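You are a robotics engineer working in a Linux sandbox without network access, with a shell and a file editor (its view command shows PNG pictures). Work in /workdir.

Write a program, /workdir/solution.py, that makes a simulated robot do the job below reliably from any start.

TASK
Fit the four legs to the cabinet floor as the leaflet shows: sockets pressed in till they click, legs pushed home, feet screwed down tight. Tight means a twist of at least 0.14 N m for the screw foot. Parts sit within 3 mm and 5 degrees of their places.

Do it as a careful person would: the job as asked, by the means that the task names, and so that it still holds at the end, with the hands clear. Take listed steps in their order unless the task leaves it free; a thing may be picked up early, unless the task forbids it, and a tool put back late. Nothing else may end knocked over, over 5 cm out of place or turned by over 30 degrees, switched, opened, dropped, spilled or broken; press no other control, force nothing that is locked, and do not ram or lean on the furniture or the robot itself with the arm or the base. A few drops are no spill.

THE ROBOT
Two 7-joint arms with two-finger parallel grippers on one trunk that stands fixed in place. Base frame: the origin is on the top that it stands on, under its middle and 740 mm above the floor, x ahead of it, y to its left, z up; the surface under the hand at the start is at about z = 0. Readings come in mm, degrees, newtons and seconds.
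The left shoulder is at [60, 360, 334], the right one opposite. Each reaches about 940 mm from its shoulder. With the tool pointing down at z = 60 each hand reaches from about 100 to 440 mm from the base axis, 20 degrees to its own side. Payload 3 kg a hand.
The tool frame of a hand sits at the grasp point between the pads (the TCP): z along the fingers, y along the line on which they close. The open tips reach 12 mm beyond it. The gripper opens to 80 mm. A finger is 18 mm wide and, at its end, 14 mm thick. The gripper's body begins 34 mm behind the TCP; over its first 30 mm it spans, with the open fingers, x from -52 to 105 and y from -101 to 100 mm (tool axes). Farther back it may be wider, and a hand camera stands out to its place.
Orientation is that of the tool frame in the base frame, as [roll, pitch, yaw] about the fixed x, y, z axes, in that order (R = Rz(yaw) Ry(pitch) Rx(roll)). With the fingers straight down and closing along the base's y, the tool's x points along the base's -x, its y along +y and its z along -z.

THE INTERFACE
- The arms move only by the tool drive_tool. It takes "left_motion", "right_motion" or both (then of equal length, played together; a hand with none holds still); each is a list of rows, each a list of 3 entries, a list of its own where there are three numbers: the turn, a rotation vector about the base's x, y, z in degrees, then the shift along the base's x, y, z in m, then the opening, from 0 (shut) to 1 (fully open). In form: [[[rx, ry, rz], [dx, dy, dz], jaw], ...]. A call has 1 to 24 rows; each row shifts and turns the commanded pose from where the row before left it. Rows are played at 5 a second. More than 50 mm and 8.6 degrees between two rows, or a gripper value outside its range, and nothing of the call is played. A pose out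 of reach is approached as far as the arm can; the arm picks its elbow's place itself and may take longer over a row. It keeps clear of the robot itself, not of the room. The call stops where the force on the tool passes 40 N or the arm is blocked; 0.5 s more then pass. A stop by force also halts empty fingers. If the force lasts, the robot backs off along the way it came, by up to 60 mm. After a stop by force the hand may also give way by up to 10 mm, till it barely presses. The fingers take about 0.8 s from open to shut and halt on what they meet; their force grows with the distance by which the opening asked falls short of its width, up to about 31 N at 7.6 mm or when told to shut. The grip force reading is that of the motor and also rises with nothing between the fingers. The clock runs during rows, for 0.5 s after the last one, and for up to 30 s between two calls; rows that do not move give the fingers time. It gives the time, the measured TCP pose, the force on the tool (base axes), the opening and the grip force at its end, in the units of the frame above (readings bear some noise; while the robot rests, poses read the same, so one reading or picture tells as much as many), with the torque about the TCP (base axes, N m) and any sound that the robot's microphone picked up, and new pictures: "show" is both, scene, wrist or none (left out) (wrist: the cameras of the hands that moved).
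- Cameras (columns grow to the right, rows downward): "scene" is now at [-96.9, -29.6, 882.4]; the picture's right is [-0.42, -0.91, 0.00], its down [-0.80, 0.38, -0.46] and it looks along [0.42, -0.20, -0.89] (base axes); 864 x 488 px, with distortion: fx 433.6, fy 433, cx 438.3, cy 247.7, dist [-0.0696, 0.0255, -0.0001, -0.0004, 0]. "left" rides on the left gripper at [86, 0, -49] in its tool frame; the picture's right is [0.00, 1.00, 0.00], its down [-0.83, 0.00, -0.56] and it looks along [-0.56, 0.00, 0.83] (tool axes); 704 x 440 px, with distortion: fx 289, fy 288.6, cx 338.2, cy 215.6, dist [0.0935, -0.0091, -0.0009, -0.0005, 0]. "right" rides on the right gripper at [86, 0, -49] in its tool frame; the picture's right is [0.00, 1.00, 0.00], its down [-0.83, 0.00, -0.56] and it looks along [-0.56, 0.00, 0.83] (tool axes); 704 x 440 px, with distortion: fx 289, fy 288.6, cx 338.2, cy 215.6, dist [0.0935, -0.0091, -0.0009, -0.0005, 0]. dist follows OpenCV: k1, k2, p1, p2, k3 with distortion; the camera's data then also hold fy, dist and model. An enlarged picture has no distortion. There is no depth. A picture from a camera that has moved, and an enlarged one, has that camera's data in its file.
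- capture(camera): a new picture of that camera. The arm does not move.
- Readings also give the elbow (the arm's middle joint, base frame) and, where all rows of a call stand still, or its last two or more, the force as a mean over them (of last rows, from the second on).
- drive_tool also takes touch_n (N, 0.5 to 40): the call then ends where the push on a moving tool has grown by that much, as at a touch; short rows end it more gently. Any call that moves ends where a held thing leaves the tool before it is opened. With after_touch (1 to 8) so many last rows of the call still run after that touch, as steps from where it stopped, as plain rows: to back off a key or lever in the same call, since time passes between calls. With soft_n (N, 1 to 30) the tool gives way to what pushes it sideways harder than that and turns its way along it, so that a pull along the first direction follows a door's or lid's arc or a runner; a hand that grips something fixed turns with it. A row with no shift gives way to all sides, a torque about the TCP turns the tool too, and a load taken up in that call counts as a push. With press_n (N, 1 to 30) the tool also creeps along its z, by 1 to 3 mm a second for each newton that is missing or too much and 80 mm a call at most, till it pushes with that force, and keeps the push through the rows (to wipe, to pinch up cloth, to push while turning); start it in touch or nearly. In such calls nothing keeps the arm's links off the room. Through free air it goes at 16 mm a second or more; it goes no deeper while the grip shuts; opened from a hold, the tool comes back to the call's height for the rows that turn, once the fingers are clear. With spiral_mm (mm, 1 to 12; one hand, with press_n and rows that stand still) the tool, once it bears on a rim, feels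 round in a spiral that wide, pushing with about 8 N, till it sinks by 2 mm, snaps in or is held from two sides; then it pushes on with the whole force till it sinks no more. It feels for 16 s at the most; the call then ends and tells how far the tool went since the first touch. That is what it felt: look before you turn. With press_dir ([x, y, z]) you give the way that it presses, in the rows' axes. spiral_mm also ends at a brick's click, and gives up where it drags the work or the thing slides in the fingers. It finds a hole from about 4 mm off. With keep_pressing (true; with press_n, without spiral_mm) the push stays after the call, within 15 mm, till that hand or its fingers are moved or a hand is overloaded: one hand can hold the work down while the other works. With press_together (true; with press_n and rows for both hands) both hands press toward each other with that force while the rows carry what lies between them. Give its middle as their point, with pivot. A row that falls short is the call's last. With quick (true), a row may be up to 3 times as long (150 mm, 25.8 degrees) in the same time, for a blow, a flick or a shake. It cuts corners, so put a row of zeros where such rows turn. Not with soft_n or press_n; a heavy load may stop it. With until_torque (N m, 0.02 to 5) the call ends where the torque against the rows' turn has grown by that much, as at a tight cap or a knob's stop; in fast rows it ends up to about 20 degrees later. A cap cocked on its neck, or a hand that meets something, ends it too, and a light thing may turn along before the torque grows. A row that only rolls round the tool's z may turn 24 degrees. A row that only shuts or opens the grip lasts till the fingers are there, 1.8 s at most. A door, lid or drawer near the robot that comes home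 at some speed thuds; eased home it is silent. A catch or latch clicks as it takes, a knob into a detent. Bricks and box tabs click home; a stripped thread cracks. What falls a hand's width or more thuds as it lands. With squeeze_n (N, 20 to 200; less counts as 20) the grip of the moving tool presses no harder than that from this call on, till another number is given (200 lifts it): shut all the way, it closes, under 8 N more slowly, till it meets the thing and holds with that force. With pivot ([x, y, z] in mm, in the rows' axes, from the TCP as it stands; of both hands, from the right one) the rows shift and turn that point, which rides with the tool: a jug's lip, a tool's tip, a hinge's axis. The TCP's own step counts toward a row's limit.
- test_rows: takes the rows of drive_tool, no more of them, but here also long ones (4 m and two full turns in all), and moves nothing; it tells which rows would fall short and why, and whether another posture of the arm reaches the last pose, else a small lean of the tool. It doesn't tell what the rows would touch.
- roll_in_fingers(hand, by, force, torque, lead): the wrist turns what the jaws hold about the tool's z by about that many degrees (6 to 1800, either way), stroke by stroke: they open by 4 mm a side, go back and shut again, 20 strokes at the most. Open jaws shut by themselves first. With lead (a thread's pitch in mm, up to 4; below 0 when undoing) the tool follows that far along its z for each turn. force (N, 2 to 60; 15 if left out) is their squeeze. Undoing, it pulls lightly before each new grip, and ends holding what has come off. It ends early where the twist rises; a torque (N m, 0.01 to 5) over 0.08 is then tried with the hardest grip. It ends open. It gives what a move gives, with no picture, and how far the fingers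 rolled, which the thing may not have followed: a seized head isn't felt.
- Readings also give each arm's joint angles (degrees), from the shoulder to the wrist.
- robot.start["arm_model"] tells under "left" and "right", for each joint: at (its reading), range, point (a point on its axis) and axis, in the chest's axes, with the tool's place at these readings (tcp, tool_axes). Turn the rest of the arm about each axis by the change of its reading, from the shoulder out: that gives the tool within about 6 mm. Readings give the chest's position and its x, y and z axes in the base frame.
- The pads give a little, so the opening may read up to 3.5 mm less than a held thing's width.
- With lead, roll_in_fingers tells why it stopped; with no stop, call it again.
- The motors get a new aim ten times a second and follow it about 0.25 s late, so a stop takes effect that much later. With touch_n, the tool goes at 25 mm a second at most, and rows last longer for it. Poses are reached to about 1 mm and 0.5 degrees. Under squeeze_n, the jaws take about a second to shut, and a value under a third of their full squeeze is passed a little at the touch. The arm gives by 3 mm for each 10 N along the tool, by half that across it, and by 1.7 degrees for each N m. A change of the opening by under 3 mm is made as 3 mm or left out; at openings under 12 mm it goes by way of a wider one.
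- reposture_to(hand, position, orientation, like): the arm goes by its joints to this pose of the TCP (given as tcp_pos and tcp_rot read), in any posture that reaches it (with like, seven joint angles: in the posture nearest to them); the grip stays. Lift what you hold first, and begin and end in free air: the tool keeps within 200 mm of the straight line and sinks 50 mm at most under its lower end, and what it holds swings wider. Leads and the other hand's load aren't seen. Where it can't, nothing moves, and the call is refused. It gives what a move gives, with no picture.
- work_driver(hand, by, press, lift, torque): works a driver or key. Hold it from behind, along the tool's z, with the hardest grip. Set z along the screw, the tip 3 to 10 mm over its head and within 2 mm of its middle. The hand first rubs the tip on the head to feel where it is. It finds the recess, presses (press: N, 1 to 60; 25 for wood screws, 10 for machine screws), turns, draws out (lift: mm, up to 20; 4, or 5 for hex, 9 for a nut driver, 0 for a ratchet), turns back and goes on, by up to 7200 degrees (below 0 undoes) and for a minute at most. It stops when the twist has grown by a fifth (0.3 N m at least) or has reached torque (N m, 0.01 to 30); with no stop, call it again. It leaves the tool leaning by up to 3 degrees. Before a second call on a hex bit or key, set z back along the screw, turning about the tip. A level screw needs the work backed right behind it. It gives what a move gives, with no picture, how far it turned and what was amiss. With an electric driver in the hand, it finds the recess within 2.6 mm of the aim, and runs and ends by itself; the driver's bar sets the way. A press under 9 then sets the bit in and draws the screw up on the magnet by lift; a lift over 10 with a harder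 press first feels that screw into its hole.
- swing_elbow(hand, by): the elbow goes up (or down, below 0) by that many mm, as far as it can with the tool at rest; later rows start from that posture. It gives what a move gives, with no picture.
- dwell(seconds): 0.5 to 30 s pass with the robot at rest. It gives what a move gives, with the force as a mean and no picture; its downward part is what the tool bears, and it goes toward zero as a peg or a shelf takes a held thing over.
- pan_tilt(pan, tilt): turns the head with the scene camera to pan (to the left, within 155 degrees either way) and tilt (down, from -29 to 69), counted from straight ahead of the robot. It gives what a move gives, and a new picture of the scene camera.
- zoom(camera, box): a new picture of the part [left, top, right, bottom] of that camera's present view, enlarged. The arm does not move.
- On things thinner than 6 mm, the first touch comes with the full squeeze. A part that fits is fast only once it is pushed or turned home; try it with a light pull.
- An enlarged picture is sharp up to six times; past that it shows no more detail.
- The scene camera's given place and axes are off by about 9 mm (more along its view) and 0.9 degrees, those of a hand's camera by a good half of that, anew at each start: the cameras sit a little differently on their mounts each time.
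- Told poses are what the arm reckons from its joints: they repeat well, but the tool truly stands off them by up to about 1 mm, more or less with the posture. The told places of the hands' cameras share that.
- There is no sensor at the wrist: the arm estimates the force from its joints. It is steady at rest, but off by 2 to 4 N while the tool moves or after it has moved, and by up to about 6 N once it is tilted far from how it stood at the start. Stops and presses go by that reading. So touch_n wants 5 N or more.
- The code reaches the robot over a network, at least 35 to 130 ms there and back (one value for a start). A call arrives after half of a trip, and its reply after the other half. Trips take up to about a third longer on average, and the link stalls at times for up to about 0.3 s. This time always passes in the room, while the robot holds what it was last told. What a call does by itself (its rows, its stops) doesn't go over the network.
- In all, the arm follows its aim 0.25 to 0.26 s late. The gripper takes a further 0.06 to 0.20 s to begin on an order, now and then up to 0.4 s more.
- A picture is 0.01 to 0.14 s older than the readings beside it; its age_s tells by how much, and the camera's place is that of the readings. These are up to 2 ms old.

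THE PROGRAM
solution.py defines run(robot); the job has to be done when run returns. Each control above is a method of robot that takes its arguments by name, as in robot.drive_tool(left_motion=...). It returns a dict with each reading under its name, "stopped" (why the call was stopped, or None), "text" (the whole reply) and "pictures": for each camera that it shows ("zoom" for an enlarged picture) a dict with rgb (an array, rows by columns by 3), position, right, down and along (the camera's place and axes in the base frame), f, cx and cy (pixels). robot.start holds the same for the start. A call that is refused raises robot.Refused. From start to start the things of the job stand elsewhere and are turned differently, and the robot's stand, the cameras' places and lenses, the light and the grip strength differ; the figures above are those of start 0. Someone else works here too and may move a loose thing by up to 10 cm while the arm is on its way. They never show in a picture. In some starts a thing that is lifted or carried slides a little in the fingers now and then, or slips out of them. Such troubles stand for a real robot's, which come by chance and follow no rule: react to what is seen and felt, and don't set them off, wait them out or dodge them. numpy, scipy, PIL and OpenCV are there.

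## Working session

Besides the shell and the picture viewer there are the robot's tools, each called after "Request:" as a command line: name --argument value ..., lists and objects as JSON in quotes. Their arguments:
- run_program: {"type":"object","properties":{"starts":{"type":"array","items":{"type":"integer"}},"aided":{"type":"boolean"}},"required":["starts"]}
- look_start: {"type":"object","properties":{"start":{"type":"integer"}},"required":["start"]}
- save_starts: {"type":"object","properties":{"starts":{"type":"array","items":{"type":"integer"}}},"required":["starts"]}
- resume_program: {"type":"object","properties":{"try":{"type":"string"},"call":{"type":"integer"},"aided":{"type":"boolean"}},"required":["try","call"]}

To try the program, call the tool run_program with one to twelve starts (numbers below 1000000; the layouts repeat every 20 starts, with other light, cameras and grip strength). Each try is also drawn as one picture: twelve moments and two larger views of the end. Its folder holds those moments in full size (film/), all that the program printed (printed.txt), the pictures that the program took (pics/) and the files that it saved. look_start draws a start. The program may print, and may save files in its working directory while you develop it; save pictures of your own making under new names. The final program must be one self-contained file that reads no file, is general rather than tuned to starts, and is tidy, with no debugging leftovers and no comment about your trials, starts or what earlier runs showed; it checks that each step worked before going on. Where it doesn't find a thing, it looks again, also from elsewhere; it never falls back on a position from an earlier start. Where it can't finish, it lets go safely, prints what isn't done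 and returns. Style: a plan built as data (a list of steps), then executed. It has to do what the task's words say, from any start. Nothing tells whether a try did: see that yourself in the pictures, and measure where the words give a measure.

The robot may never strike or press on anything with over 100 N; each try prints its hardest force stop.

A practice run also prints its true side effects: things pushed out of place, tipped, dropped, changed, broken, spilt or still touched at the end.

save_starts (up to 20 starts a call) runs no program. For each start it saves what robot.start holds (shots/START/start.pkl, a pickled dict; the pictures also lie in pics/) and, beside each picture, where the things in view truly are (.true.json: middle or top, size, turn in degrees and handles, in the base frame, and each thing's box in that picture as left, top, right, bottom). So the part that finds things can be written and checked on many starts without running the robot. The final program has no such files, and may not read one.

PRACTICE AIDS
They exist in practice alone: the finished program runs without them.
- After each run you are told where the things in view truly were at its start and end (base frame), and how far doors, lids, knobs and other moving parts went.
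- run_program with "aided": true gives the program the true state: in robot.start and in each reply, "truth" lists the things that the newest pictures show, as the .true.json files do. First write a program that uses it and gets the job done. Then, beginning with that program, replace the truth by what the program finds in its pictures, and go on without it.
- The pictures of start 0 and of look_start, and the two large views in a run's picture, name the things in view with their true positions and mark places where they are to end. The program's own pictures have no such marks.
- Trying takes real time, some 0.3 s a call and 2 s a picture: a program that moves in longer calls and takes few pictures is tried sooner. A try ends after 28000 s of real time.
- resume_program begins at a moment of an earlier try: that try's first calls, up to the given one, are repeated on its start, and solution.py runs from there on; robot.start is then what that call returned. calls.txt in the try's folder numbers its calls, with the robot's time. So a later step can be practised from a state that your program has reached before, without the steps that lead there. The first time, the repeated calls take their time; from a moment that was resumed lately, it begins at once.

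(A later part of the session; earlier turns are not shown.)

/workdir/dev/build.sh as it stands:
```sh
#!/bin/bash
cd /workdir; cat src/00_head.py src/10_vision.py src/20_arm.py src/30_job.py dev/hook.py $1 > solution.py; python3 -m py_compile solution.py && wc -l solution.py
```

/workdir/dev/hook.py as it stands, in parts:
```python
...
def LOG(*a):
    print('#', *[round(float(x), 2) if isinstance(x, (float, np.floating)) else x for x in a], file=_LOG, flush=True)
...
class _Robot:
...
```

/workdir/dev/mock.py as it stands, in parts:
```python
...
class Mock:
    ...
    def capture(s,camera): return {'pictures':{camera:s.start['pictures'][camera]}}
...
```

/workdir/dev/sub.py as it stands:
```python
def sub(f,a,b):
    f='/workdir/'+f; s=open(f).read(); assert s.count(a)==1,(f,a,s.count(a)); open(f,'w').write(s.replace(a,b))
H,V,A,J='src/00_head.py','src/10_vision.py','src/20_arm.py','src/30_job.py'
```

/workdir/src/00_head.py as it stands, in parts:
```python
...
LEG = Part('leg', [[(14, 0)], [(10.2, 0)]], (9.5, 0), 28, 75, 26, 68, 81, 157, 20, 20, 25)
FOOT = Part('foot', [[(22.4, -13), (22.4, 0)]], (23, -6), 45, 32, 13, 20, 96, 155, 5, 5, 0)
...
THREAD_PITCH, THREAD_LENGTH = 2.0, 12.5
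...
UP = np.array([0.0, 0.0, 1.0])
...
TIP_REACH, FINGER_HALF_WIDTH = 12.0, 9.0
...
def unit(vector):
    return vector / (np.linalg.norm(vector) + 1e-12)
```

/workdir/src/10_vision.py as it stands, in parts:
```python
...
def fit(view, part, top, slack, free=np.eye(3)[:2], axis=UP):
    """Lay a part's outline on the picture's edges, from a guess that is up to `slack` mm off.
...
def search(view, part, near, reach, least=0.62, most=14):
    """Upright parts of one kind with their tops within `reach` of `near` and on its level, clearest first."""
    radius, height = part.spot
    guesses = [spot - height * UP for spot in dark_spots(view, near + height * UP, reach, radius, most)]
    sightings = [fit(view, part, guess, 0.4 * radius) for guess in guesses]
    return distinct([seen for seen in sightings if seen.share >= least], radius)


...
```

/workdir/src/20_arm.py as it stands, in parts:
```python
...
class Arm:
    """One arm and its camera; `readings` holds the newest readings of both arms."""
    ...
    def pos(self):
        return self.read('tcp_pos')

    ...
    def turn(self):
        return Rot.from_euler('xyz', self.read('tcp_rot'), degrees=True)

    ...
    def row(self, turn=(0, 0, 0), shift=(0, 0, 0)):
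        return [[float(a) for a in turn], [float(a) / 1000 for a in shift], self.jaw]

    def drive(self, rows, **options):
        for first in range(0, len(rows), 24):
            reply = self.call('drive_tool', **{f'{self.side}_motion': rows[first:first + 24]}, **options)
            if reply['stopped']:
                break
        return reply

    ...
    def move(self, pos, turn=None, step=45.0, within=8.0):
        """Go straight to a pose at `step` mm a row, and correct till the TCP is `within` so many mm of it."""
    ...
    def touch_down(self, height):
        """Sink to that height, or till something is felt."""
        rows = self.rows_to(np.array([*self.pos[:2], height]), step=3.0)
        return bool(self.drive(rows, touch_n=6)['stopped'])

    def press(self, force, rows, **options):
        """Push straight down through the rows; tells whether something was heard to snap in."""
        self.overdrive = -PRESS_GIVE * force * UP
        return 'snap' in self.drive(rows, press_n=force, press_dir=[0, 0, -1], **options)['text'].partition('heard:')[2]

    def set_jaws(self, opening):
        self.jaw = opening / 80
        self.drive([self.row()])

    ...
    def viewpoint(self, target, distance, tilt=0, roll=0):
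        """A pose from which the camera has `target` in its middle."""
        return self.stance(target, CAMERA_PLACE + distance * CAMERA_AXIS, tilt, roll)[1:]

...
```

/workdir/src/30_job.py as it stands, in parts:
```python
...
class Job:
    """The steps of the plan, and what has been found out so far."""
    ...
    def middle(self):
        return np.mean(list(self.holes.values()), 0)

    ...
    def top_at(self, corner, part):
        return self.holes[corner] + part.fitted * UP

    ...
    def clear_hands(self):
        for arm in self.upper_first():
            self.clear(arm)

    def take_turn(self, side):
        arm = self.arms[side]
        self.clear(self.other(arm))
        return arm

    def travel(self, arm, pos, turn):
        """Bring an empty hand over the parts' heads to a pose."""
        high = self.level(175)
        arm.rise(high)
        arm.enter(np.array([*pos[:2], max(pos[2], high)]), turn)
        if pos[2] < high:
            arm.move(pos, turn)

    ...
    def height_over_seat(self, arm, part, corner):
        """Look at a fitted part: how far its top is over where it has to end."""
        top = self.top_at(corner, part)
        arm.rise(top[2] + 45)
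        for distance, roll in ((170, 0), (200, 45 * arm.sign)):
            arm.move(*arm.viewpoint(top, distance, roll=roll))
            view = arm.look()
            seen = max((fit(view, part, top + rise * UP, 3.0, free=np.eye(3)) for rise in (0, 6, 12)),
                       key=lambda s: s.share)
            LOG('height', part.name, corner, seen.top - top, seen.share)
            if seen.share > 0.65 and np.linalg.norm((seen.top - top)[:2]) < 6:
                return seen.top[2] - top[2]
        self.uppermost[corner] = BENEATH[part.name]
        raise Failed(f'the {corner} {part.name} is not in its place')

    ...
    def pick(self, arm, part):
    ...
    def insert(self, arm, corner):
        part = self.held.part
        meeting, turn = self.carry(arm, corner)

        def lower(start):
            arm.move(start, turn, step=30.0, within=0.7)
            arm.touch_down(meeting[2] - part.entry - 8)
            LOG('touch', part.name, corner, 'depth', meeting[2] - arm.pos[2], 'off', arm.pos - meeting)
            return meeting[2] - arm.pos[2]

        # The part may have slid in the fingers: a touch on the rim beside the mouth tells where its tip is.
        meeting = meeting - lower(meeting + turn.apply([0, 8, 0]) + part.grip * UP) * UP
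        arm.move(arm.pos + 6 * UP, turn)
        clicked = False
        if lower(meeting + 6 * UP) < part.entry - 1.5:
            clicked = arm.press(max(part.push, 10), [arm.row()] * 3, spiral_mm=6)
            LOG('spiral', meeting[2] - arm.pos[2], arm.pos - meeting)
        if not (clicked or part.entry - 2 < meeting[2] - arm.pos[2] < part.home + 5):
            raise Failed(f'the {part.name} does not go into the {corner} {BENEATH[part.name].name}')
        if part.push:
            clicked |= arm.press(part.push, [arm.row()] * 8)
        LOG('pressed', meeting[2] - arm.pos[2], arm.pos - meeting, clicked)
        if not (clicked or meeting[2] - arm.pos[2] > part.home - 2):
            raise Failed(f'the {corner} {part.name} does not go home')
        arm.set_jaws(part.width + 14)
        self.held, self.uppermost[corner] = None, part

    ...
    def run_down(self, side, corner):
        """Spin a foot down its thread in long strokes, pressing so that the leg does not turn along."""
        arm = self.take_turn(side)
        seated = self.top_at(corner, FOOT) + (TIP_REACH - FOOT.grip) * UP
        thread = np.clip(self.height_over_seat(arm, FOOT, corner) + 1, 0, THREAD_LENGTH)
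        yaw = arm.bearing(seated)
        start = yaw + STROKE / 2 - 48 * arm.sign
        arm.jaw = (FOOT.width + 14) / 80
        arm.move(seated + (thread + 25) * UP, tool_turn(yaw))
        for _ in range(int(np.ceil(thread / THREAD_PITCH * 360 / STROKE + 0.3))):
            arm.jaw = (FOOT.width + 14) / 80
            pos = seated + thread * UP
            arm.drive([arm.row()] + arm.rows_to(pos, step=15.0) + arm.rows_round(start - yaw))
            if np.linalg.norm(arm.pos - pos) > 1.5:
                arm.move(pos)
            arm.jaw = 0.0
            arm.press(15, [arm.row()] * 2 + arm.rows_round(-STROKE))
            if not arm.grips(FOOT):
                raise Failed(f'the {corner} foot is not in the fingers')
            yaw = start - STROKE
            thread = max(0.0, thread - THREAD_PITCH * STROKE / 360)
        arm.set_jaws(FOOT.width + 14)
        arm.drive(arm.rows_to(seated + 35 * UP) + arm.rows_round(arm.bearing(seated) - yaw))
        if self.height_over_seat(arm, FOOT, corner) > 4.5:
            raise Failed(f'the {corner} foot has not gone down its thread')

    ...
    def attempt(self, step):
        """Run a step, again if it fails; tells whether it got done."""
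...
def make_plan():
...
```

View /tmp/m.png

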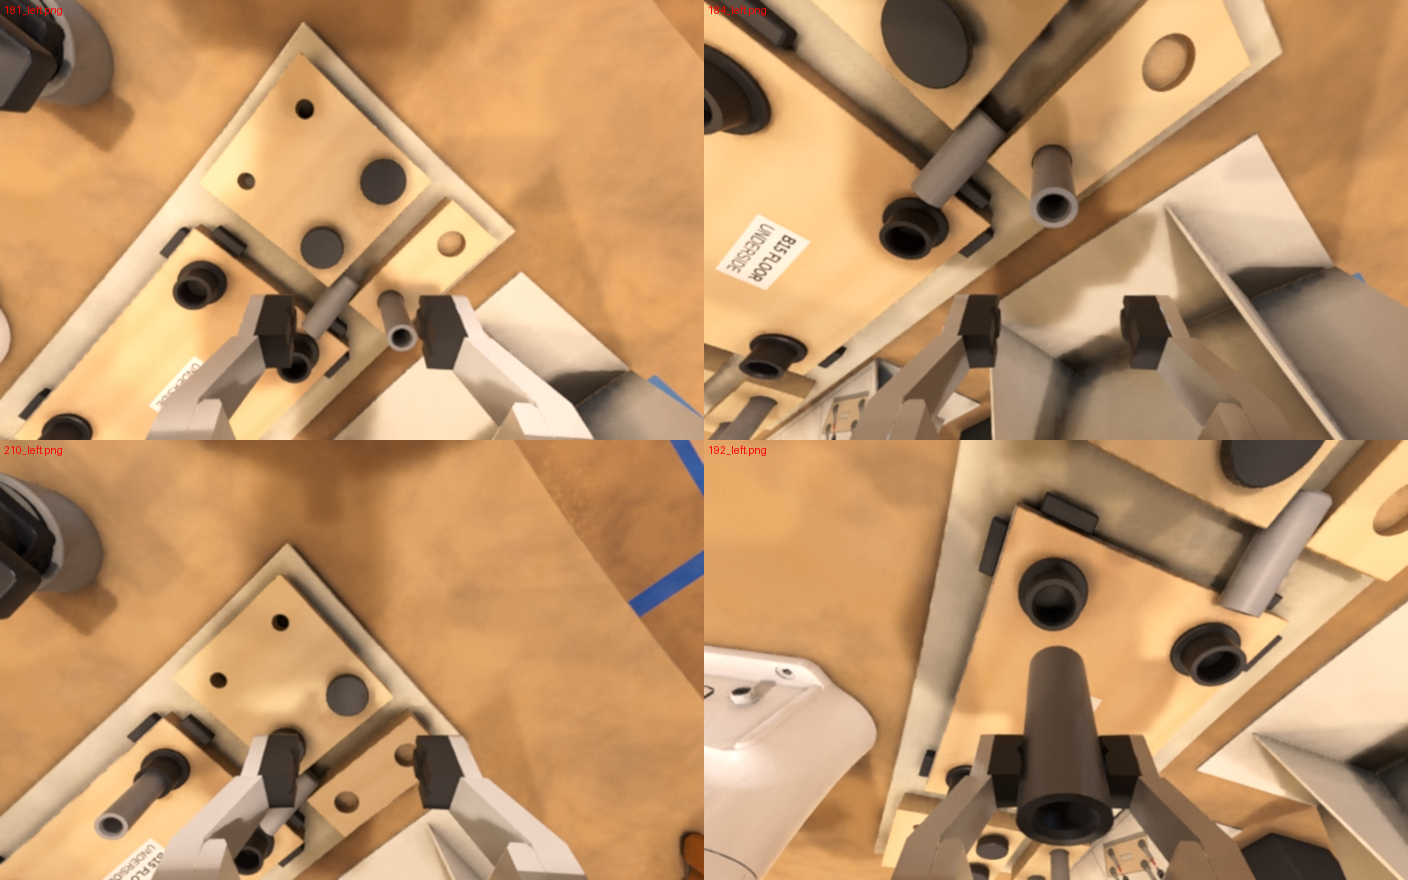

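```bash
cd /workdir; PYTHONPATH=dev python3 - <<'E'
from sub import *
sub(J,"""        def lower(start):
            arm.move(start, turn, step=30.0, within=0.7)
            arm.touch_down(meeting[2] - part.entry - 8)
            LOG('touch', part.name, corner, 'depth', meeting[2] - arm.pos[2], 'off', arm.pos - meeting)
            return meeting[2] - arm.pos[2]

        # The part may have slid in the fingers: a touch on the rim beside the mouth tells where its tip is.
        meeting = meeting - lower(meeting + turn.apply([0, 8, 0]) + part.grip * UP) * UP
        arm.move(arm.pos + 6 * UP, turn)
        clicked = False
        if lower(meeting + 6 * UP) < part.entry - 1.5:
            clicked = arm.press(max(part.push, 10), [arm.row()] * 3, spiral_mm=6)
            LOG('spiral', meeting[2] - arm.pos[2], arm.pos - meeting)
        if not (clicked or part.entry - 2 < meeting[2] - arm.pos[2] < part.home + 5):
""","""        def depth():
            return meeting[2] - arm.pos[2]

        def lower(start):
            arm.move(start, turn, step=30.0, within=0.7)
            arm.touch_down(meeting[2] - part.entry - 8)
            LOG('touch', part.name, corner, 'depth', depth(), 'off', arm.pos - meeting)

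        # The part may have slid in the fingers: a touch on the rim beside the mouth tells where its tip is.
        lower(meeting + turn.apply([0, 8, 0]) + part.grip * UP)
        meeting[2] = arm.pos[2]
        arm.move(arm.pos + 6 * UP, turn)
        lower(meeting + 6 * UP)
        clicked = False
        for force, options in ((10, {}), (max(part.push, 10), {'spiral_mm': 6})):
            if depth() < part.entry - 1.5:
                clicked = arm.press(force, [arm.row()] * 6, **options)
                LOG('spiral' if options else 'nudge', depth(), arm.pos - meeting)
        if not (clicked or part.entry - 2 < depth() < part.home + 5):
""")
sub(J,"LOG('pressed', meeting[2] - arm.pos[2],","LOG('pressed', depth(),")
sub(J,"if not (clicked or meeting[2] - arm.pos[2] > part.home - 2):","if not (clicked or depth() > part.home - 2):")
sub(J,"""            seen = max((fit(view, part, top + rise * UP, 3.0, free=np.eye(3)) for rise in (0, 6, 12)),
                       key=lambda s: s.share)
            LOG('height', part.name, corner, seen.top - top, seen.share)
            if seen.share > 0.65 and np.linalg.norm((seen.top - top)[:2]) < 6:
                return seen.top[2] - top[2]
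""","""            guesses = [top + rise * UP for rise in (0, 6, 12)] + [seen.top for seen in search(view, part, top, 15)]
            seen = max((fit(view, part, guess, 3.0, free=np.eye(3)) for guess in guesses), key=lambda s: s.share)
            LOG('height', part.name, corner, seen.top - top, seen.share)
            if seen.share > 0.65 and np.linalg.norm((seen.top - top)[:2]) < 8:
                self.holes[corner] = np.array([*seen.top[:2], self.holes[corner][2]])
                return seen.top[2] - top[2]
""")
sub(J,"""        seated = self.top_at(corner, FOOT) + (TIP_REACH - FOOT.grip) * UP
        thread = np.clip(self.height_over_seat(arm, FOOT, corner) + 1, 0, THREAD_LENGTH)
""","""        thread = np.clip(self.height_over_seat(arm, FOOT, corner) + 1, 0, THREAD_LENGTH)
        seated = self.top_at(corner, FOOT) + (TIP_REACH - FOOT.grip) * UP
""")
E
cat > dev/e9.py <<'E'


def run(robot):
    """dev: drop the legs, photograph them"""
    import pickle
    global _LOG, _R
    _LOG = open('log.txt', 'w'); _R = _Robot(robot)
    job = Job(_R)
    for step in make_plan()[:5]: job.attempt(step)
    rng = np.random.default_rng(int(abs(robot.start['pictures']['scene']['position'][0]) * 1000))
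    data = []
    def shot(arm, tag, target=None):
        r = _R.capture(camera=arm.side)
        data.append(dict(tag=tag, side=arm.side, picture=r['pictures'][arm.side], mount=arm.mount, truth=r['truth'], target=target, holes=job.holes, jaw=arm.jaw))
        return [t for t in r['truth'] if t['name'] == 'cabinet leg']
    for side in ('left', 'right'):
        arm = job.take_turn(side)
        rise = Arm.rise
        for k in range(2):
            def drop(height):
                h = rng.uniform(35, 80); s = rng.normal(0, 2.0, 2); t = rng.normal(0, 1.0, 2)
                rows = [arm.row(turn=[*t, 0], shift=[*(s * i), h / 2]) for i in (0, 1)]
                arm.jaw = 0.55
                arm.drive(rows + [arm.row(shift=UP * (105 - h) / 2)] * 2 + [arm.row()] * 3)
            grips = arm.grips
            def g(part):
                arm.rise = drop; return True
            arm.grips = g
            try: job.pick(arm, LEG)
            except Failed as e: LOG('FAILED', e)
            del arm.grips; arm.__dict__.pop('rise', None); job.held = None
        arm.set_jaws(80)
        legs = []
        across = unit(job.holes['far left'] - job.holes['near left']); along = arm.sign * np.cross(UP, across)
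        for out, ahead in ((300, 0), (300, 70), (380, -30), (200, 0), (380, 90), (200, 110)):
            try: job.travel(arm, *arm.viewpoint(job.middle + out * along + ahead * across, 310, tilt=20))
            except Failed as e: LOG('FAILED', e); continue
            for t in shot(arm, ('survey', out, ahead)):
                if t['tilt'] > 20 and all(np.linalg.norm(np.array(t['centre']) - u['centre']) > 10 for u in legs): legs.append(t)
        for t in legs:
            c = np.array(t['centre'])
            LOG('LYING', t)
            if not (150 < c[0] < 560 + job.middle[0] - 321 and (c[1] + 226) * arm.sign > 0 and c[2] > 0): continue
            for tilt, roll in ((20, 0), (0, -90), (0, 90)):
                try: job.travel(arm, *arm.viewpoint(c, 280, tilt=tilt, roll=roll)); shot(arm, ('close', tilt, roll), t)
                except Failed as e: LOG('FAILED', e)
    job.clear_hands()
    _R.capture(camera='scene')
    pickle.dump(data, open('drops.pkl', 'wb'))
E
dev/build.sh dev/e9.py
```

```text
890 solution.py
```

Request:
run_program --starts '[26,27,28,29,30,31,32,33,34,35]' --aided true

```text
start 26: the program ran to its end; ended at 149 s after 115 calls; force stops 0; side effects: none; picture: runs/023_start26/film.png
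truly, at the start (base frame, mm): cabinet leg middle [476.0, 124.0, 62.0], turned -90.0 degrees; cabinet leg middle [476.0, 29.0, 62.0], turned -90.0 degrees; cabinet leg middle [476.0, -481.0, 62.0], turned -90.0 degrees; cabinet leg middle [476.0, -576.0, 62.0], turned -90.0 degrees; leg socket middle [266.0, 124.0, 44.0], turned -90.0 degrees; screw foot middle [371.0, 124.0, 35.0], turned -90.0 degrees; leg socket middle [266.0, 29.0, 44.0], turned -90.0 degrees; screw foot middle [371.0, 29.0, 35.0], turned -90.0 degrees; leg socket middle [266.0, -481.0, 44.0], turned -90.0 degrees; screw foot middle [371.0, -481.0, 35.0], turned -90.0 degrees; leg socket middle [266.0, -576.0, 44.0], turned -90.0 degrees; screw foot middle [371.0, -576.0, 35.0], turned -90.0 degrees; carton leaflet middle [676.0, -55.0, 133.0], turned 90.0 degrees; legs leaflet middle [649.0, -568.0, 133.0], turned -87.0 degrees; cabinet floor middle [371.0, -226.0, 22.0], turned -90.0 degrees; legs kit board middle [371.0, -226.0, 18.0], turned -90.0 degrees
truly, at the end (base frame, mm): cabinet leg middle [476.0, 124.0, 62.0], turned -91.0 degrees; cabinet leg middle [474.0, 58.0, 50.0], turned -90.0 degrees; cabinet leg middle [476.0, -480.0, 62.0], turned -93.0 degrees; cabinet leg middle [463.0, -543.0, 50.0], turned -85.0 degrees; leg socket middle [266.0, 124.0, 44.0], turned -90.0 degrees; screw foot middle [371.0, 124.0, 35.0], turned -90.0 degrees; leg socket middle [266.0, 29.0, 44.0], turned -90.0 degrees; screw foot middle [371.0, 29.0, 35.0], turned -90.0 degrees; leg socket middle [266.0, -481.0, 44.0], turned -90.0 degrees; screw foot middle [371.0, -481.0, 35.0], turned -90.0 degrees; leg socket middle [266.0, -576.0, 44.0], turned -90.0 degrees; screw foot middle [371.0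, -576.0, 35.0], turned -90.0 degrees
truly, parts that move: parts carton back top flap turns from 90 (shut) to 0 (open) degrees: 0 at the start, 0 to 0 on the way, 0 at the end

start 27: the program ran to its end; ended at 163 s after 121 calls; force stops 0; side effects: none; picture: runs/023_start27/film.png
truly, at the start (base frame, mm): cabinet leg middle [426.0, 124.0, 62.0], turned -90.0 degrees; cabinet leg middle [426.0, 29.0, 62.0], turned -90.0 degrees; cabinet leg middle [426.0, -481.0, 62.0], turned -90.0 degrees; cabinet leg middle [426.0, -576.0, 62.0], turned -90.0 degrees; leg socket middle [216.0, 124.0, 44.0], turned -90.0 degrees; screw foot middle [321.0, 124.0, 35.0], turned -90.0 degrees; leg socket middle [216.0, 29.0, 44.0], turned -90.0 degrees; screw foot middle [321.0, 29.0, 35.0], turned -90.0 degrees; screw foot middle [321.0, -481.0, 35.0], turned -90.0 degrees; screw foot middle [321.0, -576.0, 35.0], turned -90.0 degrees; carton leaflet middle [626.0, -55.0, 133.0], turned 90.0 degrees; legs leaflet middle [594.0, -523.0, 133.0], turned -90.0 degrees; cabinet floor middle [321.0, -226.0, 22.0], turned -90.0 degrees; legs kit board middle [321.0, -226.0, 18.0], turned -90.0 degrees
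truly, at the end (base frame, mm): cabinet leg middle [418.0, 116.0, 74.0], turned -89.0 degrees; cabinet leg middle [444.0, 62.0, 50.0], turned -37.0 degrees; cabinet leg middle [371.0, -478.0, 50.0], turned 143.0 degrees; cabinet leg middle [410.0, -595.0, 50.0], turned -48.0 degrees; leg socket middle [216.0, 124.0, 44.0], turned -90.0 degrees; screw foot middle [321.0, 124.0, 35.0], turned -90.0 degrees; leg socket middle [216.0, 29.0, 44.0], turned -90.0 degrees; screw foot middle [321.0, 29.0, 35.0], turned -90.0 degrees; leg socket middle [216.0, -481.0, 44.0], turned -90.0 degrees; screw foot middle [321.0, -481.0, 35.0], turned -90.0 degrees; leg socket middle [216.0, -576.0, 44.0], turned -90.0 degrees; screw foot middle [321.0, -576.0, 35.0], turned -90.0 degrees; legs leaflet middle [594.0, -523.0, 133.0], turned -90.0 degrees
truly, parts that move: parts carton back top flap turns from 90 (shut) to 0 (open) degrees: 0 at the start, 0 to 0 on the way, 0 at the end

start 28: the program ran to its end; ended at 149 s after 115 calls; force stops 0; side effects: legs leg1 on the floor; picture: runs/023_start28/film.png
truly, at the start (base frame, mm): cabinet leg middle [426.0, 124.0, 62.0], turned -90.0 degrees; cabinet leg middle [426.0, 29.0, 62.0], turned -90.0 degrees; cabinet leg middle [426.0, -481.0, 62.0], turned -90.0 degrees; cabinet leg middle [426.0, -576.0, 62.0], turned -90.0 degrees; leg socket middle [216.0, 124.0, 44.0], turned -90.0 degrees; screw foot middle [321.0, 124.0, 35.0], turned -90.0 degrees; leg socket middle [216.0, 29.0, 44.0], turned -90.0 degrees; screw foot middle [321.0, 29.0, 35.0], turned -90.0 degrees; screw foot middle [321.0, -481.0, 35.0], turned -90.0 degrees; leg socket middle [216.0, -576.0, 44.0], turned -90.0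 degrees; screw foot middle [321.0, -576.0, 35.0], turned -90.0 degrees; carton leaflet middle [626.0, -55.0, 133.0], turned 90.0 degrees; legs leaflet middle [598.0, -571.0, 133.0], turned -91.0 degrees; cabinet floor middle [321.0, -226.0, 22.0], turned -90.0 degrees; legs kit board middle [321.0, -226.0, 18.0], turned -90.0 degrees; parts carton front top flap middle [836.0, -140.0, 2.0], turned to 0.0 degrees (shut 90.0, open 0.0)
truly, at the end (base frame, mm): cabinet leg middle [375.0, -20.0, 26.0], turned 91.0 degrees; cabinet leg middle [426.0, -481.0, 62.0], turned -89.0 degrees; cabinet leg middle [399.0, -590.0, 50.0], turned -46.0 degrees; leg socket middle [216.0, 124.0, 44.0], turned -90.0 degrees; screw foot middle [321.0, 124.0, 35.0], turned -90.0 degrees; leg socket middle [216.0, 29.0, 44.0], turned -90.0 degrees; screw foot middle [321.0, 29.0, 35.0], turned -90.0 degrees; leg socket middle [216.0, -481.0, 44.0], turned -90.0 degrees; screw foot middle [321.0, -481.0, 35.0], turned -90.0 degrees; leg socket middle [216.0, -576.0, 44.0], turned -90.0 degrees; screw foot middle [321.0, -576.0, 35.0], turned -90.0 degrees; legs leaflet middle [598.0, -571.0, 133.0], turned -91.0 degrees
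truly, parts that move: parts carton front top flap turns from 90 (shut) to 0 (open) degrees: 0 at the start, 0 to 0 on the way, 0 at the end; parts carton back top flap turns from 90 (shut) to 0 (open) degrees: 0 at the start, 0 to 0 on the way, 0 at the end

start 29: the program ran to its end; ended at 172 s after 127 calls; force stops 0; side effects: none; picture: runs/023_start29/film.png
truly, at the start (base frame, mm): cabinet leg middle [426.0, 124.0, 62.0], turned -90.0 degrees; cabinet leg middle [426.0, 29.0, 62.0], turned -90.0 degrees; cabinet leg middle [426.0, -481.0, 62.0], turned -90.0 degrees; cabinet leg middle [426.0, -576.0, 62.0], turned -90.0 degrees; leg socket middle [216.0, 124.0, 44.0], turned -90.0 degrees; screw foot middle [321.0, 124.0, 35.0], turned -90.0 degrees; leg socket middle [216.0, 29.0, 44.0], turned -90.0 degrees; screw foot middle [321.0, 29.0, 35.0], turned -90.0 degrees; screw foot middle [321.0, -481.0, 35.0], turned -90.0 degrees; leg socket middle [216.0, -576.0, 44.0], turned -90.0 degrees; screw foot middle [321.0, -576.0, 35.0], turned -90.0 degrees; carton leaflet middle [626.0, -55.0, 133.0], turned 90.0 degrees; legs leaflet middle [596.0, -549.0, 133.0], turned -88.0 degrees; cabinet floor middle [321.0, -226.0, 22.0], turned -90.0 degrees; legs kit board middle [321.0, -226.0, 18.0], turned -90.0 degrees; parts carton back top flap middle [836.0, 30.0, 12.0], turned to 0.0 degrees (shut 90.0, open 0.0)
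truly, at the end (base frame, mm): cabinet leg middle [393.0, 136.0, 50.0], turned -119.0 degrees; cabinet leg middle [396.0, 17.0, 50.0], turned -50.0 degrees; cabinet leg middle [417.0, -436.0, 47.0], turned 163.0 degrees; cabinet leg middle [421.0, -549.0, 50.0], turned -90.0 degrees; leg socket middle [216.0, 124.0, 44.0], turned -90.0 degrees; screw foot middle [321.0, 124.0, 35.0], turned -90.0 degrees; leg socket middle [216.0, 29.0, 44.0], turned -90.0 degrees; screw foot middle [321.0, 29.0, 35.0], turned -90.0 degrees; leg socket middle [216.0, -481.0, 44.0], turned -90.0 degrees; screw foot middle [321.0, -481.0, 35.0], turned -90.0 degrees; leg socket middle [216.0, -576.0, 44.0], turned -90.0 degrees; screw foot middle [321.0, -576.0, 35.0], turned -90.0 degrees; legs leaflet middle [596.0, -549.0, 133.0], turned -88.0 degrees
truly, parts that move: parts carton back top flap turns from 90 (shut) to 0 (open) degrees: 0 at the start, 0 to 0 on the way, 0 at the end

start 30: the program ran to its end; ended at 158 s after 121 calls; force stops 0; side effects: none; picture: runs/023_start30/film.png
truly, at the start (base frame, mm): cabinet leg middle [426.0, 124.0, 62.0], turned -90.0 degrees; cabinet leg middle [426.0, 29.0, 62.0], turned -90.0 degrees; cabinet leg middle [426.0, -481.0, 62.0], turned -90.0 degrees; cabinet leg middle [426.0, -576.0, 62.0], turned -90.0 degrees; leg socket middle [216.0, 124.0, 44.0], turned -90.0 degrees; screw foot middle [321.0, 124.0, 35.0], turned -90.0 degrees; leg socket middle [216.0, 29.0, 44.0], turned -90.0 degrees; screw foot middle [321.0, 29.0, 35.0], turned -90.0 degrees; leg socket middle [216.0, -481.0, 44.0], turned -90.0 degrees; screw foot middle [321.0, -481.0, 35.0], turned -90.0 degrees; leg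 socket middle [216.0, -576.0, 44.0], turned -90.0 degrees; screw foot middle [321.0, -576.0, 35.0], turned -90.0 degrees; carton leaflet middle [626.0, -55.0, 133.0], turned 90.0 degrees; cabinet floor middle [321.0, -226.0, 22.0], turned -90.0 degrees; legs leaflet middle [613.0, -529.0, 133.0], turned -90.0 degrees; legs kit board middle [321.0, -226.0, 18.0], turned -90.0 degrees
truly, at the end (base frame, mm): cabinet leg middle [426.0, 124.0, 62.0], turned -91.0 degrees; cabinet leg middle [457.0, 24.0, 50.0], turned -103.0 degrees; cabinet leg middle [399.0, -494.0, 50.0], turned -45.0 degrees; cabinet leg middle [447.0, -557.0, 50.0], turned -48.0 degrees; leg socket middle [216.0, 124.0, 44.0], turned -90.0 degrees; screw foot middle [321.0, 124.0, 35.0], turned -90.0 degrees; leg socket middle [216.0, 29.0, 44.0], turned -90.0 degrees; screw foot middle [321.0, 29.0, 35.0], turned -90.0 degrees; leg socket middle [216.0, -481.0, 44.0], turned -90.0 degrees; screw foot middle [321.0, -481.0, 35.0], turned -90.0 degrees; leg socket middle [216.0, -576.0, 44.0], turned -90.0 degrees; screw foot middle [321.0, -576.0, 35.0], turned -90.0 degrees
truly, parts that move: parts carton back top flap turns from 90 (shut) to 0 (open) degrees: 0 at the start, 0 to 0 on the way, 0 at the end

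start 31: the program ran to its end; ended at 176 s after 131 calls; force stops 0; side effects: none; picture: runs/023_start31/film.png
truly, at the start (base frame, mm): cabinet leg middle [426.0, 124.0, 62.0], turned -90.0 degrees; cabinet leg middle [426.0, 29.0, 62.0], turned -90.0 degrees; cabinet leg middle [426.0, -481.0, 62.0], turned -90.0 degrees; cabinet leg middle [426.0, -576.0, 62.0], turned -90.0 degrees; leg socket middle [216.0, 124.0, 44.0], turned -90.0 degrees; screw foot middle [321.0, 124.0, 35.0], turned -90.0 degrees; leg socket middle [216.0, 29.0, 44.0], turned -90.0 degrees; screw foot middle [321.0, 29.0, 35.0], turned -90.0 degrees; screw foot middle [321.0, -481.0, 35.0], turned -90.0 degrees; screw foot middle [321.0, -576.0, 35.0], turned -90.0 degrees; carton leaflet middle [626.0, -55.0, 133.0], turned 90.0 degrees; legs leaflet middle [594.0, -502.0, 133.0], turned -88.0 degrees; parts carton back top flap middle [836.0, 30.0, 12.0], turned to 0.0 degrees (shut 90.0, open 0.0); parts carton right top flap middle [840.0, 65.0, 5.0], turned to -0.0 degrees (shut 90.0, open 0.0); parts carton front top flap middle [836.0, -140.0, 2.0], turned to 0.0 degrees (shut 90.0, open 0.0); parts carton left top flap middle [840.0, -175.0, 9.0], turned to 0.0 degrees (shut 90.0, open 0.0)
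truly, at the end (base frame, mm): cabinet leg middle [422.0, 94.0, 50.0], turned 152.0 degrees; cabinet leg middle [503.0, 1.0, 14.0], turned 167.0 degrees; cabinet leg middle [404.0, -464.0, 50.0], turned -128.0 degrees; cabinet leg middle [448.0, -591.0, 50.0], turned -122.0 degrees; leg socket middle [216.0, 124.0, 44.0], turned -90.0 degrees; screw foot middle [321.0, 124.0, 35.0], turned -90.0 degrees; leg socket middle [216.0, 29.0, 44.0], turned -90.0 degrees; screw foot middle [321.0, 29.0, 35.0], turned -90.0 degrees; leg socket middle [216.0, -481.0, 44.0], turned -90.0 degrees; screw foot middle [321.0, -481.0, 35.0], turned -90.0 degrees; leg socket middle [216.0, -576.0, 44.0], turned -90.0 degrees; screw foot middle [321.0, -576.0, 35.0], turned -90.0 degrees; legs leaflet middle [594.0, -502.0, 133.0], turned -88.0 degrees
truly, parts that move: parts carton back top flap turns from 90 (shut) to 0 (open) degrees: 0 at the start, 0 to 0 on the way, 0 at the end; parts carton right top flap turns from 90 (shut) to 0 (open) degrees: -0 at the start, -0 to -0 on the way, -0 at the end; parts carton front top flap turns from 90 (shut) to 0 (open) degrees: 0 at the start, 0 to 0 on the way, 0 at the end; parts carton left top flap turns from 90 (shut) to 0 (open) degrees: 0 at the start, 0 to 0 on the way, 0 at the end

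start 32: the program ran to its end; ended at 179 s after 127 calls; force stops 0; side effects: none; picture: runs/023_start32/film.png
truly, at the start (base frame, mm): cabinet leg middle [426.0, 124.0, 62.0], turned -90.0 degrees; cabinet leg middle [426.0, 29.0, 62.0], turned -90.0 degrees; cabinet leg middle [426.0, -481.0, 62.0], turned -90.0 degrees; cabinet leg middle [426.0, -576.0, 62.0], turned -90.0 degrees; leg socket middle [216.0, 124.0, 44.0], turned -90.0 degrees; screw foot middle [321.0, 124.0, 35.0], turned -90.0 degrees; leg socket middle [216.0, 29.0, 44.0], turned -90.0 degrees; screw foot middle [321.0, 29.0, 35.0], turned -90.0 degrees; screw foot middle [321.0, -481.0, 35.0], turned -90.0 degrees; screw foot middle [321.0, -576.0, 35.0], turned -90.0 degrees; legs leaflet middle [601.0, -513.0, 133.0], turned -91.0 degrees; carton leaflet middle [626.0, -55.0, 133.0], turned 90.0 degrees; cabinet floor middle [321.0, -226.0, 22.0], turned -90.0 degrees; legs kit board middle [321.0, -226.0, 18.0], turned -90.0 degrees
truly, at the end (base frame, mm): cabinet leg middle [412.0, 104.0, 50.0], turned -43.0 degrees; cabinet leg middle [400.0, 40.0, 50.0], turned -118.0 degrees; cabinet leg middle [480.0, -473.0, 42.0], turned -63.0 degrees; cabinet leg middle [411.0, -546.0, 50.0], turned -152.0 degrees; leg socket middle [216.0, 124.0, 44.0], turned -90.0 degrees; screw foot middle [321.0, 124.0, 35.0], turned -90.0 degrees; leg socket middle [216.0, 29.0, 44.0], turned -90.0 degrees; screw foot middle [321.0, 29.0, 35.0], turned -90.0 degrees; leg socket middle [216.0, -481.0, 44.0], turned -90.0 degrees; screw foot middle [321.0, -481.0, 35.0], turned -90.0 degrees; leg socket middle [216.0, -576.0, 44.0], turned -90.0 degrees; screw foot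 middle [321.0, -576.0, 35.0], turned -90.0 degrees; legs leaflet middle [601.0, -513.0, 133.0], turned -91.0 degrees
truly, parts that move: parts carton back top flap turns from 90 (shut) to 0 (open) degrees: 0 at the start, 0 to 0 on the way, 0 at the end

start 33: the program ran to its end; ended at 163 s after 121 calls; force stops 0; side effects: legs leg1 on the floor; picture: runs/023_start33/film.png
truly, at the start (base frame, mm): cabinet leg middle [426.0, 124.0, 62.0], turned -90.0 degrees; cabinet leg middle [426.0, 29.0, 62.0], turned -90.0 degrees; cabinet leg middle [426.0, -481.0, 62.0], turned -90.0 degrees; cabinet leg middle [426.0, -576.0, 62.0], turned -90.0 degrees; leg socket middle [216.0, 124.0, 44.0], turned -90.0 degrees; screw foot middle [321.0, 124.0, 35.0], turned -90.0 degrees; leg socket middle [216.0, 29.0, 44.0], turned -90.0 degrees; screw foot middle [321.0, 29.0, 35.0], turned -90.0 degrees; screw foot middle [321.0, -481.0, 35.0], turned -90.0 degrees; screw foot middle [321.0, -576.0, 35.0], turned -90.0 degrees; carton leaflet middle [626.0, -55.0, 133.0], turned 90.0 degrees; legs leaflet middle [599.0, -561.0, 133.0], turned -88.0 degrees; parts carton back top flap middle [836.0, 30.0, 12.0], turned to 0.0 degrees (shut 90.0, open 0.0); parts carton front top flap middle [836.0, -140.0, 2.0], turned to 0.0 degrees (shut 90.0, open 0.0); parts carton left top flap middle [840.0, -175.0, 9.0], turned to 0.0 degrees (shut 90.0, open 0.0); parts carton right top flap middle [840.0, 65.0, 5.0], turned to -0.0 degrees (shut 90.0, open 0.0)
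truly, at the end (base frame, mm): cabinet leg middle [399.0, 12.0, 50.0], turned -52.0 degrees; cabinet leg middle [474.0, -485.0, 42.0], turned -127.0 degrees; cabinet leg middle [477.0, -564.0, 40.0], turned -54.0 degrees; leg socket middle [216.0, 124.0, 44.0], turned -90.0 degrees; screw foot middle [321.0, 124.0, 35.0], turned -90.0 degrees; leg socket middle [216.0, 29.0, 44.0], turned -90.0 degrees; screw foot middle [321.0, 29.0, 35.0], turned -90.0 degrees; leg socket middle [216.0, -481.0, 44.0], turned -90.0 degrees; screw foot middle [321.0, -481.0, 35.0], turned -90.0 degrees; leg socket middle [216.0, -576.0, 44.0], turned -90.0 degrees; screw foot middle [321.0, -576.0, 35.0], turned -90.0 degrees; legs leaflet middle [599.0, -561.0, 133.0], turned -88.0 degrees
truly, parts that move: parts carton back top flap turns from 90 (shut) to 0 (open) degrees: 0 at the start, 0 to 0 on the way, 0 at the end; parts carton front top flap turns from 90 (shut) to 0 (open) degrees: 0 at the start, 0 to 0 on the way, 0 at the end; parts carton left top flap turns from 90 (shut) to 0 (open) degrees: 0 at the start, 0 to 0 on the way, 0 at the end; parts carton right top flap turns from 90 (shut) to 0 (open) degrees: -0 at the start, -0 to -0 on the way, -0 at the end

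start 34: the program ran to its end; ended at 174 s after 126 calls; force stops 0; side effects: none; picture: runs/023_start34/film.png
truly, at the start (base frame, mm): cabinet leg middle [426.0, 124.0, 62.0], turned -90.0 degrees; cabinet leg middle [426.0, 29.0, 62.0], turned -90.0 degrees; cabinet leg middle [426.0, -481.0, 62.0], turned -90.0 degrees; cabinet leg middle [426.0, -576.0, 62.0], turned -90.0 degrees; leg socket middle [216.0, 124.0, 44.0], turned -90.0 degrees; screw foot middle [321.0, 124.0, 35.0], turned -90.0 degrees; leg socket middle [216.0, 29.0, 44.0], turned -90.0 degrees; screw foot middle [321.0, 29.0, 35.0], turned -90.0 degrees; screw foot middle [321.0, -481.0, 35.0], turned -90.0 degrees; leg socket middle [216.0, -576.0, 44.0], turned -90.0 degrees; screw foot middle [321.0, -576.0, 35.0], turned -90.0 degrees; carton leaflet middle [626.0, -55.0, 133.0], turned 90.0 degrees; legs leaflet middle [591.0, -568.0, 133.0], turned -90.0 degrees; cabinet floor middle [321.0, -226.0, 22.0], turned -90.0 degrees; legs kit board middle [321.0, -226.0, 18.0], turned -90.0 degrees; parts carton front top flap middle [836.0, -140.0, 2.0], turned to 0.0 degrees (shut 90.0, open 0.0)
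truly, at the end (base frame, mm): cabinet leg middle [443.0, 9.0, 50.0], turned -142.0 degrees; cabinet leg middle [402.0, -484.0, 50.0], turned -84.0 degrees; cabinet leg middle [425.0, -575.0, 62.0], turned -91.0 degrees; leg socket middle [216.0, 124.0, 44.0], turned -90.0 degrees; screw foot middle [321.0, 124.0, 35.0], turned -90.0 degrees; leg socket middle [216.0, 29.0, 44.0], turned -90.0 degrees; screw foot middle [321.0, 29.0, 35.0], turned -90.0 degrees; leg socket middle [216.0, -481.0, 44.0], turned -90.0 degrees; screw foot middle [321.0, -481.0, 35.0], turned -90.0 degrees; leg socket middle [216.0, -576.0, 44.0], turned -90.0 degrees; screw foot middle [321.0, -576.0, 35.0], turned -90.0 degrees; legs leaflet middle [591.0, -568.0, 133.0], turned -90.0 degrees
truly, parts that move: parts carton front top flap turns from 90 (shut) to 0 (open) degrees: 0 at the start, 0 to 0 on the way, 0 at the end; parts carton back top flap turns from 90 (shut) to 0 (open) degrees: 0 at the start, 0 to 0 on the way, 0 at the end

start 35: the program ran to its end; ended at 161 s after 115 calls; force stops 0; side effects: none; picture: runs/023_start35/film.png
truly, at the start (base frame, mm): cabinet leg middle [476.0, 124.0, 62.0], turned -90.0 degrees; cabinet leg middle [476.0, 29.0, 62.0], turned -90.0 degrees; cabinet leg middle [476.0, -481.0, 62.0], turned -90.0 degrees; cabinet leg middle [476.0, -576.0, 62.0], turned -90.0 degrees; leg socket middle [266.0, 124.0, 44.0], turned -90.0 degrees; screw foot middle [371.0, 124.0, 35.0], turned -90.0 degrees; leg socket middle [266.0, 29.0, 44.0], turned -90.0 degrees; screw foot middle [371.0, 29.0, 35.0], turned -90.0 degrees; leg socket middle [266.0, -481.0, 44.0], turned -90.0 degrees; screw foot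 middle [371.0, -481.0, 35.0], turned -90.0 degrees; leg socket middle [266.0, -576.0, 44.0], turned -90.0 degrees; screw foot middle [371.0, -576.0, 35.0], turned -90.0 degrees; legs leaflet middle [657.0, -551.0, 133.0], turned -90.0 degrees; carton leaflet middle [676.0, -55.0, 133.0], turned 90.0 degrees; cabinet floor middle [371.0, -226.0, 22.0], turned -90.0 degrees; legs kit board middle [371.0, -226.0, 18.0], turned -90.0 degrees
truly, at the end (base frame, mm): cabinet leg middle [473.0, 136.0, 63.0], turned -90.0 degrees; cabinet leg middle [469.0, -15.0, 48.0], turned 31.0 degrees; cabinet leg middle [476.0, -482.0, 62.0], turned -90.0 degrees; cabinet leg middle [476.0, -576.0, 62.0], turned -89.0 degrees; leg socket middle [266.0, 124.0, 44.0], turned -90.0 degrees; screw foot middle [371.0, 124.0, 35.0], turned -90.0 degrees; leg socket middle [266.0, 29.0, 44.0], turned -90.0 degrees; screw foot middle [371.0, 29.0, 35.0], turned -90.0 degrees; leg socket middle [266.0, -481.0, 44.0], turned -90.0 degrees; screw foot middle [371.0, -481.0, 35.0], turned -90.0 degrees; leg socket middle [266.0, -576.0, 44.0], turned -90.0 degrees; screw foot middle [371.0, -576.0, 35.0], turned -90.0 degrees
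truly, parts that move: parts carton back top flap turns from 90 (shut) to 0 (open) degrees: 0 at the start, 0 to 0 on the way, 0 at the end
```

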